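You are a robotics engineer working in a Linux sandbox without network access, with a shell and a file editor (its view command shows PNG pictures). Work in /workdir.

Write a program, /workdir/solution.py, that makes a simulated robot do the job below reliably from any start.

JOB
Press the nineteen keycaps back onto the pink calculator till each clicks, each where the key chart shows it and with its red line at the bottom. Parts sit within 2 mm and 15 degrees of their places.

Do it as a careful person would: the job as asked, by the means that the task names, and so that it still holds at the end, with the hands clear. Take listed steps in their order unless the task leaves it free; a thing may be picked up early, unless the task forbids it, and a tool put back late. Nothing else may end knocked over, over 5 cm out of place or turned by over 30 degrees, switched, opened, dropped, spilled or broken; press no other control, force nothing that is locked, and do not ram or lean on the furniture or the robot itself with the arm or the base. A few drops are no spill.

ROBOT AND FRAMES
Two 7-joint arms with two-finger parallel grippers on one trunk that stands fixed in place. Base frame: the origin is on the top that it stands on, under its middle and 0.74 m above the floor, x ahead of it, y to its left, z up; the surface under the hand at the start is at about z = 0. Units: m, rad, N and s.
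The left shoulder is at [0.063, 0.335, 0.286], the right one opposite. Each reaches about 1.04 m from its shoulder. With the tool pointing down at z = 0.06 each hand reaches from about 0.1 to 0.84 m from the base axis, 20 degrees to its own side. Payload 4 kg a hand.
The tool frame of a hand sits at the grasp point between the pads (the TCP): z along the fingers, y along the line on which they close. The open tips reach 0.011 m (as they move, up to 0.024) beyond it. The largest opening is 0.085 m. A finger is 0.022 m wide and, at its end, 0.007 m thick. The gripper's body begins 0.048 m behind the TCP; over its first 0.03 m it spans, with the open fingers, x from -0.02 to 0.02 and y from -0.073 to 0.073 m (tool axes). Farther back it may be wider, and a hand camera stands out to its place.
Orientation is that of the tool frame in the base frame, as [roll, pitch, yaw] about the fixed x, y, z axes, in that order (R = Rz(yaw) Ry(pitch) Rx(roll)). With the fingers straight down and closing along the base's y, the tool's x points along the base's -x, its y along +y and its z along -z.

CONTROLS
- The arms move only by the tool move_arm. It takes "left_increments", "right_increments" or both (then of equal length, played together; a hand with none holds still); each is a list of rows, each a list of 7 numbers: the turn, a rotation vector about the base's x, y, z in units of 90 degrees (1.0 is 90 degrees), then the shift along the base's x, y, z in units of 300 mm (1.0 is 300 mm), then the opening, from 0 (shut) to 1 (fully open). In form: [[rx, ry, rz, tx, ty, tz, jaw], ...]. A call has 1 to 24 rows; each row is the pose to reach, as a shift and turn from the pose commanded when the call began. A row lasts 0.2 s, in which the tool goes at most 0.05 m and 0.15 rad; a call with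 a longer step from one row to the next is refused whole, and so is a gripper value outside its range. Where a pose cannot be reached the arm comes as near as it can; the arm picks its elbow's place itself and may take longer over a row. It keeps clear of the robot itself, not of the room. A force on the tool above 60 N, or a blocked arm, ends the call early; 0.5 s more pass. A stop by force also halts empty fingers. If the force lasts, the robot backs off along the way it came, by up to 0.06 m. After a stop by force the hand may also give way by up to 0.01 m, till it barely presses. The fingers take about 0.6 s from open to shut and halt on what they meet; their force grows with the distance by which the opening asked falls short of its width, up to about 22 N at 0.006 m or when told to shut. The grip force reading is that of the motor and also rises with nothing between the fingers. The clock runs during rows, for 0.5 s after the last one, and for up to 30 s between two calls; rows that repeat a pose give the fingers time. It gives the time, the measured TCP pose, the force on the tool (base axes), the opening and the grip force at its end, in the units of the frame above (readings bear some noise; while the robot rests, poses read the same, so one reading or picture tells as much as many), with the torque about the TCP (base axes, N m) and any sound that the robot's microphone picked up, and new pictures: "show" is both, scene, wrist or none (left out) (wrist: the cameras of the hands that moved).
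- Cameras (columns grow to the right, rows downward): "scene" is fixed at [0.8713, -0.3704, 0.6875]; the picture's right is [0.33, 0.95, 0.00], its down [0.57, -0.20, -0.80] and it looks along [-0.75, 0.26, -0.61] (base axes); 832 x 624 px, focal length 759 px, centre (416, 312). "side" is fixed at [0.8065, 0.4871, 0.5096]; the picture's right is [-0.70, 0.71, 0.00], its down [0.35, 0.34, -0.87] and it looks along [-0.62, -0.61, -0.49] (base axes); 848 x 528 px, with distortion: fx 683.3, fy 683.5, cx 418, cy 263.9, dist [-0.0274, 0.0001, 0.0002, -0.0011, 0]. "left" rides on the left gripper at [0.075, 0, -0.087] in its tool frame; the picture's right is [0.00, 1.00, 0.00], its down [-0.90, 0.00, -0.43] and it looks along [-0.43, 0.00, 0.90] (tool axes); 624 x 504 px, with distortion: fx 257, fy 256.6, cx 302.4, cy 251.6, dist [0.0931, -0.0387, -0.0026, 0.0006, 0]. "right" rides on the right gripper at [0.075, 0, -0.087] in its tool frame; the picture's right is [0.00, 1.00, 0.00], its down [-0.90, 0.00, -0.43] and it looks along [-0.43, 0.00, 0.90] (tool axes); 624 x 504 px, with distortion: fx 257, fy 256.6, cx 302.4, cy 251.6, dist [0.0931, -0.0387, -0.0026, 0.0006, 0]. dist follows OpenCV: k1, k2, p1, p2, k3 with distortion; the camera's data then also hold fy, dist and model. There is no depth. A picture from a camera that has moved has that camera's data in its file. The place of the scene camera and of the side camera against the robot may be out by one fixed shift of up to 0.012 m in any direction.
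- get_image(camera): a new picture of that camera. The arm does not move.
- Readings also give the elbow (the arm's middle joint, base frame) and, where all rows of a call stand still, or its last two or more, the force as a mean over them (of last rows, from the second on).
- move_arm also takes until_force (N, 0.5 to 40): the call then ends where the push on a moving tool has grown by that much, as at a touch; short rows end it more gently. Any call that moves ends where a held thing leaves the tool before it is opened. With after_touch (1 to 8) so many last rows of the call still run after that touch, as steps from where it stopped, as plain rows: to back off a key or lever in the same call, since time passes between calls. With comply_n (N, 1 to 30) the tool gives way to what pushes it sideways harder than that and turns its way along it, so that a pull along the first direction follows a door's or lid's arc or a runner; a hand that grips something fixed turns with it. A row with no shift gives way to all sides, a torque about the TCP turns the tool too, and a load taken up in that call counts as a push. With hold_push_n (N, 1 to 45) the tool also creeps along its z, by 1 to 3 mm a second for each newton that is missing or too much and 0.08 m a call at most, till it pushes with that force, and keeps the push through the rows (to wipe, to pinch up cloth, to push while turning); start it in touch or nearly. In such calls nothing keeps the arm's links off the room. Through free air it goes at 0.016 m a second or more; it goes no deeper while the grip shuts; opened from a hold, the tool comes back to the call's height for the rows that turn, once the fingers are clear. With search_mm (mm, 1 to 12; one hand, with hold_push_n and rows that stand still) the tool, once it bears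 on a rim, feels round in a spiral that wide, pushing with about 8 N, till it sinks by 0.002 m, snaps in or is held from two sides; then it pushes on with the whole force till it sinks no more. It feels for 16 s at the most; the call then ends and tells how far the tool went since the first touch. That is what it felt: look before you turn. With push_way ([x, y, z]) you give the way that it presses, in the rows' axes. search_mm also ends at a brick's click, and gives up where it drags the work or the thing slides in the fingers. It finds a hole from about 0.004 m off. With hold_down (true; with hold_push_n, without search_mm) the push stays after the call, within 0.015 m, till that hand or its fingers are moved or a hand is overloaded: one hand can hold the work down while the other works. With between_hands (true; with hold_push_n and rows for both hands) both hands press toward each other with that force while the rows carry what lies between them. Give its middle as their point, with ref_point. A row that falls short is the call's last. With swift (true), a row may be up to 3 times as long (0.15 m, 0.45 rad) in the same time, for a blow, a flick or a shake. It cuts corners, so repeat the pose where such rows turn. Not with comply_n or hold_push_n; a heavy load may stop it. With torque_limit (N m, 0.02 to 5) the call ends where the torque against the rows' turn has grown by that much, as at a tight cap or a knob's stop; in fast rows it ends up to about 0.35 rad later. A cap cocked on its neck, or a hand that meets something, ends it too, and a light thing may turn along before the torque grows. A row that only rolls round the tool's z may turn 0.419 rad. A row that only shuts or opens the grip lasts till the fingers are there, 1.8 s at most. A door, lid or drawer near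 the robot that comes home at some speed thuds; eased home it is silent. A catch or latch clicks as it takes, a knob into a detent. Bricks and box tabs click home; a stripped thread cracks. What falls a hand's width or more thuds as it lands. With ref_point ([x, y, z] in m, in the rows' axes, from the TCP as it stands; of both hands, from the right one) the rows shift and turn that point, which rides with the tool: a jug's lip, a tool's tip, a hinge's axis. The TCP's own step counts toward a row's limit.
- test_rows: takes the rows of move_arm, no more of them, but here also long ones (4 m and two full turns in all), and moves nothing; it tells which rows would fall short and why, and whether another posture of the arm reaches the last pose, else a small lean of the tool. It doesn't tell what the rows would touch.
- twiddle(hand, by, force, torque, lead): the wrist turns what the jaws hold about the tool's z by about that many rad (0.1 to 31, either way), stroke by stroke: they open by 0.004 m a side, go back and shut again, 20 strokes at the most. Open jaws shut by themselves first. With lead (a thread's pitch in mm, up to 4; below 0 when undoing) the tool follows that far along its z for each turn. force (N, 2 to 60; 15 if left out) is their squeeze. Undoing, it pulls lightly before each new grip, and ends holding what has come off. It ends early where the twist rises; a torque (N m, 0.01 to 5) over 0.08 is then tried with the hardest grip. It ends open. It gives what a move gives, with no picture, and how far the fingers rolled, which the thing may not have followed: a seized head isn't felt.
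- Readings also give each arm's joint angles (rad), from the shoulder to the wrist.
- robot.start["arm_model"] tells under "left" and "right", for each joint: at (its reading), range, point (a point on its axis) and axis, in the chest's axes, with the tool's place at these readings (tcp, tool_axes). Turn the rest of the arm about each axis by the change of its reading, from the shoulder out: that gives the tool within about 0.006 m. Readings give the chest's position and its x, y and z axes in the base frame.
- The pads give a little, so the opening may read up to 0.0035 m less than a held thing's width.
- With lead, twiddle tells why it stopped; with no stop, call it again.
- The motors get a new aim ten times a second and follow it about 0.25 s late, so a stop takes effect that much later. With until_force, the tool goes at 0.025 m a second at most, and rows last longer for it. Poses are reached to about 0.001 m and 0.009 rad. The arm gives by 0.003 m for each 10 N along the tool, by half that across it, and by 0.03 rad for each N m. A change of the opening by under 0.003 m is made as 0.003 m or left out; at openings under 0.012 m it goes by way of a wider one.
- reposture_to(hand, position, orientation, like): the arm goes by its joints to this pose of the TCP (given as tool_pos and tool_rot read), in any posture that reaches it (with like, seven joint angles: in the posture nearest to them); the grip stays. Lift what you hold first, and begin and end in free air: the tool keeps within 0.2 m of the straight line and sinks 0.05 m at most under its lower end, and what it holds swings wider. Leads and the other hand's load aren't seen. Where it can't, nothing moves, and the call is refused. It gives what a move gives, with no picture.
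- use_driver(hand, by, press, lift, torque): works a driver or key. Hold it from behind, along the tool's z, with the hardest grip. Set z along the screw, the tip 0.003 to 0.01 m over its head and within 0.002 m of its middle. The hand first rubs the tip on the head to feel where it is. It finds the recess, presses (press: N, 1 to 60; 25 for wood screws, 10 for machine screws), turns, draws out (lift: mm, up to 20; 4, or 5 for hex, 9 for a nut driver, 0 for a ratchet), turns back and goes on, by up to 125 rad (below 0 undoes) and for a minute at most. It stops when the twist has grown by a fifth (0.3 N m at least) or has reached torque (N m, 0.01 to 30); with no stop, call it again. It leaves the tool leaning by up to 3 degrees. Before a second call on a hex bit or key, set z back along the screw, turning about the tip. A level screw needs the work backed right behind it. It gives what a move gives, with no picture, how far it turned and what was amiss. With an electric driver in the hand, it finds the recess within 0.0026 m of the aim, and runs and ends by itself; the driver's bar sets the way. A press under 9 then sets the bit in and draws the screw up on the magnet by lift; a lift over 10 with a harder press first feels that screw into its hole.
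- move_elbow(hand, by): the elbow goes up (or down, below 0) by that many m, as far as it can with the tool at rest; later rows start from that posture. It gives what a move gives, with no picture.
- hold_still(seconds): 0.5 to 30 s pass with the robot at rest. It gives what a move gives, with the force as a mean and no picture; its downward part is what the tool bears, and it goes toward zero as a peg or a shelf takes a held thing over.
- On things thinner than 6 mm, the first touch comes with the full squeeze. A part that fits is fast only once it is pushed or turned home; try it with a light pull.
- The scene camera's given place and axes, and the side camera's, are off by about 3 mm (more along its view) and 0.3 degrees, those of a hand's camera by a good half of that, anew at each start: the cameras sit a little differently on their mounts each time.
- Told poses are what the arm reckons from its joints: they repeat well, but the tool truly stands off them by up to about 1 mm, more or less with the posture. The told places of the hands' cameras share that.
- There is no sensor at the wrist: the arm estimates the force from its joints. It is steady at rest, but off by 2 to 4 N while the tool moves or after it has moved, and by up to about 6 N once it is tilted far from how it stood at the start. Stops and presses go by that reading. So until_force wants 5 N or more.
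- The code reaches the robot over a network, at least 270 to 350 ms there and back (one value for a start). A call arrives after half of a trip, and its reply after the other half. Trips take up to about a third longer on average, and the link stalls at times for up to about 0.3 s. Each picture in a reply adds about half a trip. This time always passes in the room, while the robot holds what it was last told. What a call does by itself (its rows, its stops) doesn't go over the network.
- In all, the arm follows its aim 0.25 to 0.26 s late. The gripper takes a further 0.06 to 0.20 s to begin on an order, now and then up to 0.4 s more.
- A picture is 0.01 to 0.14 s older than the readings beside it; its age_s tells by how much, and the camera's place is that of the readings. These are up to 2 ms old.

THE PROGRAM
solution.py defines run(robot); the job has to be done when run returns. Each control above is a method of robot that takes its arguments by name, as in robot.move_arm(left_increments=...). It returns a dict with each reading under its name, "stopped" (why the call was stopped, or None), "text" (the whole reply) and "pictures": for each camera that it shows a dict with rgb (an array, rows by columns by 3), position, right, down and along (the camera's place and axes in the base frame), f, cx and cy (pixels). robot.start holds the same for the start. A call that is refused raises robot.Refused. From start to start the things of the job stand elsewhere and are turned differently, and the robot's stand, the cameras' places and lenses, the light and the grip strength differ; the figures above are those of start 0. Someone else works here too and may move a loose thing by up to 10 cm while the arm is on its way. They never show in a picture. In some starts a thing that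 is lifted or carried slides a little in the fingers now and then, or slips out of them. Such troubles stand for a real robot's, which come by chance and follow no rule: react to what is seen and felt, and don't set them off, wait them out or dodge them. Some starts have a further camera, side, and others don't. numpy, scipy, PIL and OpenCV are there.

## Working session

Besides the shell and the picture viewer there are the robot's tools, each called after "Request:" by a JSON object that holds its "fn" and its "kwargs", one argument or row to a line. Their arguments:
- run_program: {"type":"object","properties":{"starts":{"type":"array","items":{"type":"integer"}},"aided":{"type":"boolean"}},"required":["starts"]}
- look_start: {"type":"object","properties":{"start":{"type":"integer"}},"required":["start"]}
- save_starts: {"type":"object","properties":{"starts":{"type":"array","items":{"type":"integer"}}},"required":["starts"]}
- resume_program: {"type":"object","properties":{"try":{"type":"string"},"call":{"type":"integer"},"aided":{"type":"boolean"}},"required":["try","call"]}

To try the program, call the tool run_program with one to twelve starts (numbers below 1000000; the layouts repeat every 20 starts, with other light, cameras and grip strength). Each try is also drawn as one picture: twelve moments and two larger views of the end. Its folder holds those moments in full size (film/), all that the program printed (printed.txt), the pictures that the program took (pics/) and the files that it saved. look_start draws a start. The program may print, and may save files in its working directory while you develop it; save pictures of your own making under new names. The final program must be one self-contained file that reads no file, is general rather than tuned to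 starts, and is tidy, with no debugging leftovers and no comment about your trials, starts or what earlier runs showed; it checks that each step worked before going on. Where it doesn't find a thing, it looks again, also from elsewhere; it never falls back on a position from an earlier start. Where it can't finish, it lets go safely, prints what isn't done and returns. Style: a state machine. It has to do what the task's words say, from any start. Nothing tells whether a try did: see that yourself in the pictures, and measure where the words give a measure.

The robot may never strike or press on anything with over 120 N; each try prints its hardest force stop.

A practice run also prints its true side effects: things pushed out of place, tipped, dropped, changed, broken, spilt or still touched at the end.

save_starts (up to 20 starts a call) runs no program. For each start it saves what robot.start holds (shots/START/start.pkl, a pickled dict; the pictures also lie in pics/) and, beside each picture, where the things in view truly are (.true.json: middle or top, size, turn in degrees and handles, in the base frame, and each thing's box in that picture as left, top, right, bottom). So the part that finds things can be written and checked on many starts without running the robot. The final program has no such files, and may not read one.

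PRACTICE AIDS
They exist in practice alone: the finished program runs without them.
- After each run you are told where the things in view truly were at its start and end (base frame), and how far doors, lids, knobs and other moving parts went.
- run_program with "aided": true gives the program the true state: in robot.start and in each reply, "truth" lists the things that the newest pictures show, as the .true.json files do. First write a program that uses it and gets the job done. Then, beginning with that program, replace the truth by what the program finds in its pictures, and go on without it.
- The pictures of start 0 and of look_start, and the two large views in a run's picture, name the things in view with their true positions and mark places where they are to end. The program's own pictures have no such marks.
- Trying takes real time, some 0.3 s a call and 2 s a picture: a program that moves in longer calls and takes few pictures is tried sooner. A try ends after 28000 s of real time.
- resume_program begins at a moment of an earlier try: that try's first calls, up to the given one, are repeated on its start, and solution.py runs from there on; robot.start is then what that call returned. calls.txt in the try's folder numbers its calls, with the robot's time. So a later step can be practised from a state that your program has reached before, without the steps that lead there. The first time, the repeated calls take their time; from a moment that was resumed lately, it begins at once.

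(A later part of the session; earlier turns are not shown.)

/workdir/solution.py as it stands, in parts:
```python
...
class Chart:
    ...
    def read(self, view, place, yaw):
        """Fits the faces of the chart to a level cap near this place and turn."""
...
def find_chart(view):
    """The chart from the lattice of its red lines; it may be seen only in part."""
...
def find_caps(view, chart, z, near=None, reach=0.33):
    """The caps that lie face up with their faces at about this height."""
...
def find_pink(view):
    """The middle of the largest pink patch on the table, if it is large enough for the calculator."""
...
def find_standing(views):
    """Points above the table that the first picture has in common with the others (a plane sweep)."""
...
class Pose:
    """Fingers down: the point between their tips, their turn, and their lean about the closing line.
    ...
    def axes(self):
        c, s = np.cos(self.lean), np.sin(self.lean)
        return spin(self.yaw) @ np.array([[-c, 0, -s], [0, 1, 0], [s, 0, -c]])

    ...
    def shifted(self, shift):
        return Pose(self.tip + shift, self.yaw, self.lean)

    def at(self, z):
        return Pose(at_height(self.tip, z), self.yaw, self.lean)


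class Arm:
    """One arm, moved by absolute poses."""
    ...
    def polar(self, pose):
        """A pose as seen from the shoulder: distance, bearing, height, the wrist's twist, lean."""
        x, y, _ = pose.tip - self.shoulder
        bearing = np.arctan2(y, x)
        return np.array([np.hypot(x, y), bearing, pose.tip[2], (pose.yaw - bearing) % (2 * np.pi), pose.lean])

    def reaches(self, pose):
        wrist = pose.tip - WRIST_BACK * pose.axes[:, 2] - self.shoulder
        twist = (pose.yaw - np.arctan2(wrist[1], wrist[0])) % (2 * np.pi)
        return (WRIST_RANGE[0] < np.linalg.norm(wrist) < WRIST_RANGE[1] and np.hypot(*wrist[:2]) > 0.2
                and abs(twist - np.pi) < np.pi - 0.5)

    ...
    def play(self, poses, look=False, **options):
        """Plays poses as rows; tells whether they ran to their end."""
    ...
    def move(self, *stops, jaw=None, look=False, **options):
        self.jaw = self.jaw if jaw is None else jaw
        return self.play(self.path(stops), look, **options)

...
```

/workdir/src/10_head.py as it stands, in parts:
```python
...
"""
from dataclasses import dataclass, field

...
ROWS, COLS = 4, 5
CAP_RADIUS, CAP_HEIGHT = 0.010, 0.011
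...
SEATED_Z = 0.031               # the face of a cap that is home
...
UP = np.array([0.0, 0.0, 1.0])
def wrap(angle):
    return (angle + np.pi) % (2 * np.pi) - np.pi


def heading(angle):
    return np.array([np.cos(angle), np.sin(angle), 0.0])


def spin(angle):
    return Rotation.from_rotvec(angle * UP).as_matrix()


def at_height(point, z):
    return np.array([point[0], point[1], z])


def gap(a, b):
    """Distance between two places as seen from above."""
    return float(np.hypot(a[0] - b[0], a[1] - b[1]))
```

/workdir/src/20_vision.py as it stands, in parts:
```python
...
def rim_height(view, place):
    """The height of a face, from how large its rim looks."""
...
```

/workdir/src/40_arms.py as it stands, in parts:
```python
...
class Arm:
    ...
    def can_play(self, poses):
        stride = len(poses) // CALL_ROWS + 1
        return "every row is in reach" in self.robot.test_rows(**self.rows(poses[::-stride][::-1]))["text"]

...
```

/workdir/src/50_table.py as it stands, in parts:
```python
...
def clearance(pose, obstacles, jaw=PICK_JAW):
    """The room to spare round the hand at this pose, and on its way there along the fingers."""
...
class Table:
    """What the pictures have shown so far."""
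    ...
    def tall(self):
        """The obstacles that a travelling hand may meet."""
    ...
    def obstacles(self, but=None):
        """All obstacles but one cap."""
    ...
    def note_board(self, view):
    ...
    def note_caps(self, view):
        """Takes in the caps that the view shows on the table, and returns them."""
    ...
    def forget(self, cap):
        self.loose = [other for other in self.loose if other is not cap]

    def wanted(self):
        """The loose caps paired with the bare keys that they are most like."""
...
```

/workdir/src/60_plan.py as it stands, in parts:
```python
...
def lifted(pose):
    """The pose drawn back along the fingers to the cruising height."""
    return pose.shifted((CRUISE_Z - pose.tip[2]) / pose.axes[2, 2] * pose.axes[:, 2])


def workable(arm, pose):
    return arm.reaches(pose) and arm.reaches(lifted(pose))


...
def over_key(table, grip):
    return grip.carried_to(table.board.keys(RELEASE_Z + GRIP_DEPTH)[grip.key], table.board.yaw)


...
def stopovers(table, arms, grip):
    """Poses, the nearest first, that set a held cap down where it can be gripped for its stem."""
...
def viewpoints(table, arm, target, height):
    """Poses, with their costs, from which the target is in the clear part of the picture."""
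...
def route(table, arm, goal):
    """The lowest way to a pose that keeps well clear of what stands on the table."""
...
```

```bash
cd /workdir; python3 - <<'E'
s=open('src/10_head.py').read()
s=s.replace("    return Rotation.from_rotvec(angle * UP).as_matrix()","    c, s = np.cos(angle), np.sin(angle)\n    return np.array([[c, -s, 0.0], [s, c, 0.0], [0.0, 0.0, 1.0]])")
s=s.replace("from dataclasses import dataclass, field","from collections import Counter\nfrom dataclasses import dataclass, replace")
open('src/10_head.py','w').write(s)
E
cat > src/70_job.py <<'E'
# ---------------------------------------------------------------------------------------------
# The job, as a state machine: each state is a method that returns the next one
# ---------------------------------------------------------------------------------------------

LOOKOUTS = [np.array([x, y, 0.0]) for x, ys in ((0.30, (-0.2, -0.4, 0.0, 0.2, 0.4)), (0.16, (0.15, -0.15, -0.48, 0.48)),
                                                (0.46, (0.4, 0.2, 0.0, -0.2, -0.4))) for y in ys]
MAX_STEPS = 900


class Job:
    def __init__(self, robot):
        self.arms = [Arm(robot, name) for name in ("right", "left")]
        self.arm = self.arms[0]         # the arm at work
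        self.table = Table(self.arms)
        self.overview = []              # the pictures of the first look round
        self.parked, self.calibrated = set(), set()
        self.barred = []                # arms and poses that proved out of reach
        self.grip = None
        self.holding = False
        self.clicked = set()
        self.tries = Counter()

    def run(self):
        state = self.survey
        for _ in range(MAX_STEPS):
            DEBUG(self, state.__name__)
            state = state()
            if state is None:
                break
        self.finish()

    # Moving and looking -----------------------------------------------------------------------

    def park(self, arm):
        for bearing in (0.6, 0.3, 0.0):
            tip = at_height(arm.shoulder + 0.42 * heading(bearing * arm.side), 0.33)
            poses = route(self.table, arm, Pose(tip, bearing * arm.side + np.clip(arm.polar(arm.pose)[3], 1.0, 5.2)))
            if arm.can_play(poses) and arm.play(poses):
                self.parked.add(arm)
                return

    def travel(self, arm, goal):
        """Takes a hand to a pose and a picture there, with the other arm out of the way."""
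        for other in self.arms:
            if other is not arm and other not in self.parked:
                self.park(other)
        if not self.holding:
            arm.jaw = PICK_JAW
        poses = route(self.table, arm, goal)
        if not arm.can_play(poses):
            DEBUG(self, "barred", arm.name, goal.tip.round(3), round(arm.polar(goal)[3], 2), goal.lean)
            self.barred.append((arm, goal))
            return False
        self.arm = arm
        self.parked.discard(arm)
        return arm.play(poses, look=True)

    def cheapest(self, options):
        """The cheapest of (cost, arm, pose, choice) that is not known to be out of reach."""
        def allowed(arm, pose):
            return not any(arm is other and gap(pose.tip, barred.tip) < 0.02 and abs(wrap(pose.yaw - barred.yaw)) < 0.4
                           and abs(pose.lean - barred.lean) < 0.05 and pose.tip[2] < barred.tip[2] + 0.02
                           for other, barred in self.barred)
        ranked = sorted(options, key=lambda option: option[0] + 1.5 * (option[1] is not self.arm))
        return next((choice for _, arm, pose, choice in ranked if allowed(arm, pose)), None)

    def look_at(self, target, height, arms=None):
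        """A picture of the target from about this height, or None."""
        arms = arms or ([self.arm] if self.holding else self.arms)
        options = [(cost, arm, pose, (arm, pose)) for arm in arms for cost, pose in viewpoints(self.table, arm, target, height)]
        for _ in range(5):
            choice = self.cheapest(options)
            if choice and self.travel(*choice):
                return self.arm.view
        return None

    def note(self, view):
        sighting = self.table.note_board(view)
        return sighting, self.table.note_caps(view)

    # Getting to know the table ----------------------------------------------------------------

    def survey(self):
        """Maps what stands on the table, from three pictures a small step apart at each station."""
        right, left = self.arms
        for arm, y, yaw in ((right, -0.35, 0.55), (left, -0.02, 0.0), (left, 0.30, 0.55)):
            station, views = Pose(np.array([0.42, y, SURVEY_Z]), yaw), []
            for step in ([0, 0, 0], [0, 0.04, 0], [-0.04, 0, 0]):
                if self.travel(arm, station.shifted(step)):
                    views.append(arm.view)
            if len(views) > 1:
                self.table.standing = np.vstack([self.table.standing, find_standing(views)])
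            self.overview += views[::2]
        return self.read_chart

    def read_chart(self):
        glimpses = [chart.origin for chart in map(find_chart, self.overview) if chart]
        targets = glimpses[:2] + LOOKOUTS
        for _ in range(2 * len(LOOKOUTS)):
            if not targets:
                break
            view = self.look_at(targets.pop(0), 0.17)
            chart = view and find_chart(view)
            if chart and chart.whole and (chart.detail > 850 or self.tries["chart"] > 1):
                self.table.chart = chart
                self.overview.append(view)
                return self.find_keyboard
            if chart and self.tries["chart"] < 6:
                self.tries["chart"] += 1
                targets.insert(0, chart.origin + 0.01 * (self.tries["chart"] - 1) * heading(2.4 * self.tries["chart"]))
        print("The key chart was not found.")
        return None

    def find_keyboard(self):
        first = self.table.board is None
        hints = [hint for hint in map(find_pink, self.overview) if hint is not None] if first else []
        rounds = ([] if first else [self.table.board.middle]) + LOOKOUTS
        sighting = None
        while not sighting and (hints or rounds):
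            if hints:
                view = self.look_at(hints.pop(0), 0.1)
                sighting = view and self.table.note_board(view)
            elif (view := self.look_at(rounds.pop(0), 0.2)) and (hint := find_pink(view)) is not None:
                hints = [hint, hint + [-0.03, 0.0, 0.0]]
        if not sighting:
            print("The calculator was not found.")
            return None
        if first:
            self.clicked = set(self.table.mounted)
            for view in self.overview:
                self.table.note_caps(view)
        self.table.note_caps(self.arm.view)
        return self.carry if self.holding else self.choose

    def calibrate(self):
        """Finds how the working hand's camera sits, from three sides of the keyboard."""
        arm, views, sightings = self.grip.arm, [], []
        self.tries[arm] += 1
        middle = self.table.board.middle
        bearing = arm.polar(Pose(middle, 0.0))[1]
        for twist in sorted((1.4, 2.9, 4.4), reverse=bool(arm.polar(arm.pose)[3] > 2.9)):
            pose = Pose(at_height(middle + 0.05 * heading(bearing + twist), 0.08), bearing + twist)
            if arm.reaches(pose) and clearance(pose, self.table.tall()) > 0.012 and self.travel(arm, pose):
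                view = arm.view
                if sighting := self.note(view)[0]:
                    views.append(view)
                    sightings.append(sighting)
        mount = calibrate(views, sightings) if len(views) > 1 else None
        DEBUG(self, "mount", len(views), None if mount is None else (mount * 1e3).round(1))
        if mount is not None:
            arm.mount = mount
        if mount is not None or self.tries[arm] > 1:
            self.calibrated.add(arm)
        return self.choose if views else self.find_keyboard

    def search(self):
        """Looks over the table again for caps that are missing."""
        self.tries["search"] += 1
        if self.tries["search"] > len(LOOKOUTS):
            return self.inspect
        if view := self.look_at(LOOKOUTS[self.tries["search"] - 1], 0.14):
            self.note(view)
        return self.choose

    # One cap ----------------------------------------------------------------------------------

    def best_grip(self, wanted):
        for grips in (direct_grips, relay_grips):
            grip = self.cheapest((cost, arm, lifted(grip.pose), grip) for arm in self.arms for cap, key in wanted
                                 for cost, grip in grips(self.table, arm, cap, key))
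            if grip:
                return grip
        return None

    def choose(self):
        if len(self.table.mounted) == ROWS * COLS:
            return self.inspect
        self.grip = self.best_grip([(cap, key) for cap, key in self.table.wanted() if self.tries[key] < 8])
        if self.grip is None:
            return self.search
        return self.approach if self.grip.arm in self.calibrated else self.calibrate

    def approach(self):
        """Goes over the cap and makes sure that it is still there, and which one it is."""
        grip = self.grip
        if not self.travel(grip.arm, lifted(grip.pose)):
            return self.choose
        self.table.forget(grip.cap)
        self.note(grip.arm.view)
        self.grip = self.best_grip([(cap, key) for cap, key in self.table.wanted() if gap(cap.place, grip.cap.place) < 0.014])
        if self.grip is None or self.grip.arm is not grip.arm or (grip.direct and not self.grip.direct):
            self.tries[grip.key] += 1
            return self.choose
        return self.pick if abs(wrap(self.grip.pose.yaw - grip.pose.yaw)) < 0.6 else self.approach

    def pick(self):
        grip, arm = self.grip, self.arm
        self.tries[grip.key] += 1
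        arm.move(lifted(grip.pose))
        arrived = arm.move(grip.pose, until_force=10) and np.linalg.norm(arm.pose.tip - grip.pose.tip) < 0.0015
        if arrived:
            arm.move(grip.pose, jaw=0.0)
        if not arrived or not self.cap_between_fingers():
            arm.move(grip.pose if arrived else arm.pose, jaw=PICK_JAW)
            arm.move(lifted(arm.pose))
            return self.approach
        pose = arm.pose
        aside = (grip.cap.place - pose.tip) @ pose.axes[:, 1] * pose.axes[:, 1]
        self.table.forget(grip.cap)
        self.grip = replace(grip, cap=replace(grip.cap, place=grip.cap.place - aside), pose=pose)
        self.holding = True
        arm.move(lifted(grip.pose))
        return self.carry if grip.direct else self.set_down

    def cap_between_fingers(self):
        return abs(self.arm.opening - 2 * CAP_RADIUS) < 0.003

    def carry(self):
        """Brings the cap over its stem, or as near it as leaves the keyboard in view."""
        if not self.cap_between_fingers():
            return self.dropped
        goal = over_key(self.table, self.grip).at(CRUISE_Z)
        towards_camera = goal.axes[:, 0]
        hover = goal.shifted(min((self.table.board.middle - goal.tip) @ towards_camera + 0.005, 0.0) * towards_camera)
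        self.tries["carry", self.grip.key] += 1
        if self.tries["carry", self.grip.key] % 5 == 0 or not all(
                workable(self.arm, pose) and clearance(pose, self.table.tall()) > 0 for pose in (goal.at(RELEASE_Z), hover)):
            return self.set_down
        return self.line_up if self.travel(self.arm, hover) else self.set_down

    def held_cap(self, view):
        """The cap in the fingers as the picture shows it, and how far it has slid since it was gripped."""
        grip, pose = self.grip, self.arm.pose
        place = pose.tip + pose.axes @ grip.pose.axes.T @ (grip.cap.place - grip.pose.tip)
        caps = find_caps(view, self.table.chart, place[2], near=place, reach=0.008)
        cap = min(caps, key=lambda cap: gap(cap.place, place), default=None)
        if cap:
            DEBUG(self, "held", cap.key, round(cap.fit, 2), ((cap.place - place) @ pose.axes * 1e3).round(1)[:2],
                  round(np.degrees(wrap(cap.yaw - grip.cap.yaw - pose.yaw + grip.pose.yaw)), 1), round((rim_height(view, cap.place) - place[2]) * 1e3, 1))
        return cap, gap(cap.place, place) if cap else np.inf

    def line_up(self):
        """Measures the held cap against the keyboard in one picture."""
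        if not self.cap_between_fingers():
            return self.dropped
        view, planned = self.arm.view, over_key(self.table, self.grip)
        cap, slid = self.held_cap(view)
        if slid > 0.0015 or cap.key != self.grip.key:
            return self.set_down
        sighting, _ = self.note(view)
        if not sighting:
            return self.find_keyboard
        if self.grip.key in self.table.mounted:
            return self.set_down
        self.grip = replace(self.grip, cap=cap, pose=self.arm.pose)
        return self.lower if gap(over_key(self.table, self.grip).tip, planned.tip) < 0.008 else self.carry

    def lower(self):
        """Sets the cap on its stem, and looks once more before letting go."""
        arm, goal = self.arm, over_key(self.table, self.grip).at(RELEASE_Z)
        arm.move(goal.at(CRUISE_Z), goal.at(RELEASE_Z + 0.007))
        arrived = arm.move(goal, look=True) and arm.pose.tip[2] < RELEASE_Z + 0.0009
        if not self.cap_between_fingers():
            return self.dropped
        if arrived:
            self.table.note_board(arm.view)
            cap, slid = self.held_cap(arm.view)
            DEBUG(self, "miss", cap and ((cap.place - self.table.board.keys(0)[self.grip.key]) * 1e3).round(1)[:2])
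            if slid < 0.0015 and gap(cap.place, self.table.board.keys(0.0)[self.grip.key]) < 0.0015:
                arm.move(goal, jaw=RELEASE_JAW)
                self.holding = False
                return self.press
        arm.move(goal.at(CRUISE_Z))
        return self.carry

    def press(self):
        """Presses the cap home with shut fingers, harder each time till it clicks."""
        arm, key = self.arm, self.grip.key
        above = Pose(self.table.board.keys(SEATED_Z + 0.008)[key], arm.pose.yaw)
        arm.move(above)
        arm.move(above, jaw=0.0)
        for depth in (0.005, 0.008, 0.011):
            arm.move(above.at(SEATED_Z), above.at(SEATED_Z - depth))
            DEBUG(self, "press", depth, "snap" in arm.reply["text"])
            if "snap" in arm.reply["text"] or abs(arm.pose.tip[2] - SEATED_Z) > 0.003:
                break
        if "snap" in arm.reply["text"]:
            self.clicked.add(key)
            self.table.mounted.add(key)
        arm.move(above.at(CRUISE_Z))
        return self.choose if key in self.clicked else self.inspect

    def set_down(self):
        """Puts the held cap on a bare spot, to be gripped anew."""
        arm = self.arm
        for pose in stopovers(self.table, self.arms, self.grip):
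            if not self.cap_between_fingers():
                return self.dropped
            if self.travel(arm, lifted(pose)) and self.cap_between_fingers():
                self.note(arm.view)
                if clearance(pose, self.table.obstacles()) > 0.002:
                    break
        else:
            return self.dropped if not self.cap_between_fingers() else None
        arm.move(pose.shifted(0.0003 * UP), until_force=6)
        arm.move(arm.pose, jaw=PICK_JAW)
        self.holding = False
        arm.move(lifted(pose), look=True)
        self.note(arm.view)
        return self.choose

    def dropped(self):
        """Looks where the cap has fallen."""
        self.holding = False
        place = self.arm.pose.tip
        self.arm.move(self.arm.pose.at(max(place[2], CRUISE_Z)), look=True)
        if view := self.look_at(place, 0.09):
            self.note(view)
        return self.choose

    # The end ----------------------------------------------------------------------------------

    def inspect(self):
        """Checks each key against the chart."""
        self.tries["inspect"] += 1
        view = self.look_at(self.table.board.middle, 0.08)
        sighting = view and self.note(view)[0]
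        if sighting:
            keys = sighting.board.keys(0.0)
            DEBUG(self, "final", [(k, c.key, round(gap(c.place, keys[k]) * 1e3, 1), round(np.degrees(wrap(c.yaw - sighting.board.yaw)))) for k, c in sighting.caps.items()])
        if len(self.table.mounted) < ROWS * COLS and self.tries["search"] <= len(LOOKOUTS):
            return self.choose
        return None

    def finish(self):
        for arm in self.arms:
            if arm not in self.parked:
                self.park(arm)
        missing = [divmod(key, COLS) for key in range(ROWS * COLS) if key not in self.clicked]
        print("Not done: " + ", ".join(f"row {row + 1} key {col + 1}" for row, col in missing) if missing
              else "All caps have clicked home.")


def run(robot):
    Job(robot).run()
E
cat > work/debug.py <<'E'


def DEBUG(job, *what):
    a = job.arm
    g = job.grip
    r = a.reply
    with open("debug.txt", "a") as f:
        print(f"{r['time']:6.1f}", a.name[0], *what, "|", (a.pose.tip * 1e3).round(1), f"tw{a.polar(a.pose)[3]:.2f} q7 {r[a.name + '_joint angles'][6]:.2f} ln{a.pose.lean:.2f} op{a.opening * 1e3:.1f}",
              f"key {g.key} {'D' if g.direct else 'R'}" if g else "", len(job.table.loose), len(job.table.mounted), r["stopped"] or "", "SHORT" if "out of reach" in r["text"] else "", [k for k in r if k.startswith("heard")] and r.get("heard") or "", file=f)
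E
cat > build.sh <<'E'
#!/bin/bash
# dev build; "final" strips the DEBUG lines
cd /workdir
if [ "$1" = final ]; then python3 work/strip.py > solution.py; else cat src/*.py work/debug.py > solution.py; fi
python3 -c "import solution" && wc -l solution.py; rm -rf __pycache__
E
chmod +x build.sh; ./build.sh
```

```text
1242 solution.py
```

Request:
{"fn": "run_program", "kwargs": {
  "starts": [0]
}}

```text
start 0: the program ran to its end; ended at 684 s after 463 calls; force stops 0; side effects: none; picture: runs/009_start0/film.png
truly, at the start (base frame, m): desk calculator middle [0.254, -0.029, 0.018], turned -95.0 degrees; keycap middle [0.237, -0.142, 0.006], turned -101.0 degrees; keycap middle [0.282, 0.098, 0.006], turned -113.0 degrees; keycap middle [0.213, 0.142, 0.006], turned -74.0 degrees; keycap middle [0.34, -0.147, 0.006], turned -93.0 degrees; keycap middle [0.236, 0.212, 0.006], turned -41.0 degrees; keycap middle [0.229, 0.087, 0.006], turned -115.0 degrees; keycap middle [0.225, 0.305, 0.006], turned -147.0 degrees; keycap middle [0.23, -0.199, 0.006], turned -55.0 degrees; keycap middle [0.349, 0.084, 0.006], turned -178.0 degrees; keycap middle [0.343, 0.13, 0.006], turned -84.0 degrees; keycap middle [0.261, 0.148, 0.006], turned 44.0 degrees; keycap middle [0.215, -0.25, 0.006], turned -87.0 degrees; keycap middle [0.31, 0.234, 0.006], turned -81.0 degrees; keycap middle [0.346, -0.241, 0.006], turned -33.0 degrees; keycap middle [0.302, -0.145, 0.006], turned -103.0 degrees
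truly, at the end (base frame, m): desk calculator middle [0.254, -0.028, 0.018], turned -95.0 degrees; keycap middle [0.275, -0.003, 0.026], turned -95.0 degrees; keycap middle [0.273, -0.03, 0.026], turned -95.0 degrees; keycap middle [0.27, -0.057, 0.026], turned -97.0 degrees; keycap middle [0.268, -0.084, 0.026], turned -96.0 degrees; keycap middle [0.251, 0.026, 0.026], turned -95.0 degrees; keycap middle [0.248, -0.001, 0.026], turned -96.0 degrees; keycap middle [0.246, -0.028, 0.026], turned -95.0 degrees; keycap middle [0.243, -0.055, 0.026], turned -95.0 degrees; keycap middle [0.241, -0.082, 0.026], turned -98.0 degrees; keycap middle [0.224, 0.029, 0.026], turned -97.0 degrees; keycap middle [0.221, 0.002, 0.026], turned -97.0 degrees; keycap middle [0.219, -0.025, 0.026], turned -95.0 degrees; keycap middle [0.216, -0.052, 0.026], turned -96.0 degrees; keycap middle [0.214, -0.079, 0.026], turned -96.0 degrees; keycap middle [0.197, 0.031, 0.026], turned -96.0 degrees
Not done: row 4 key 3
```

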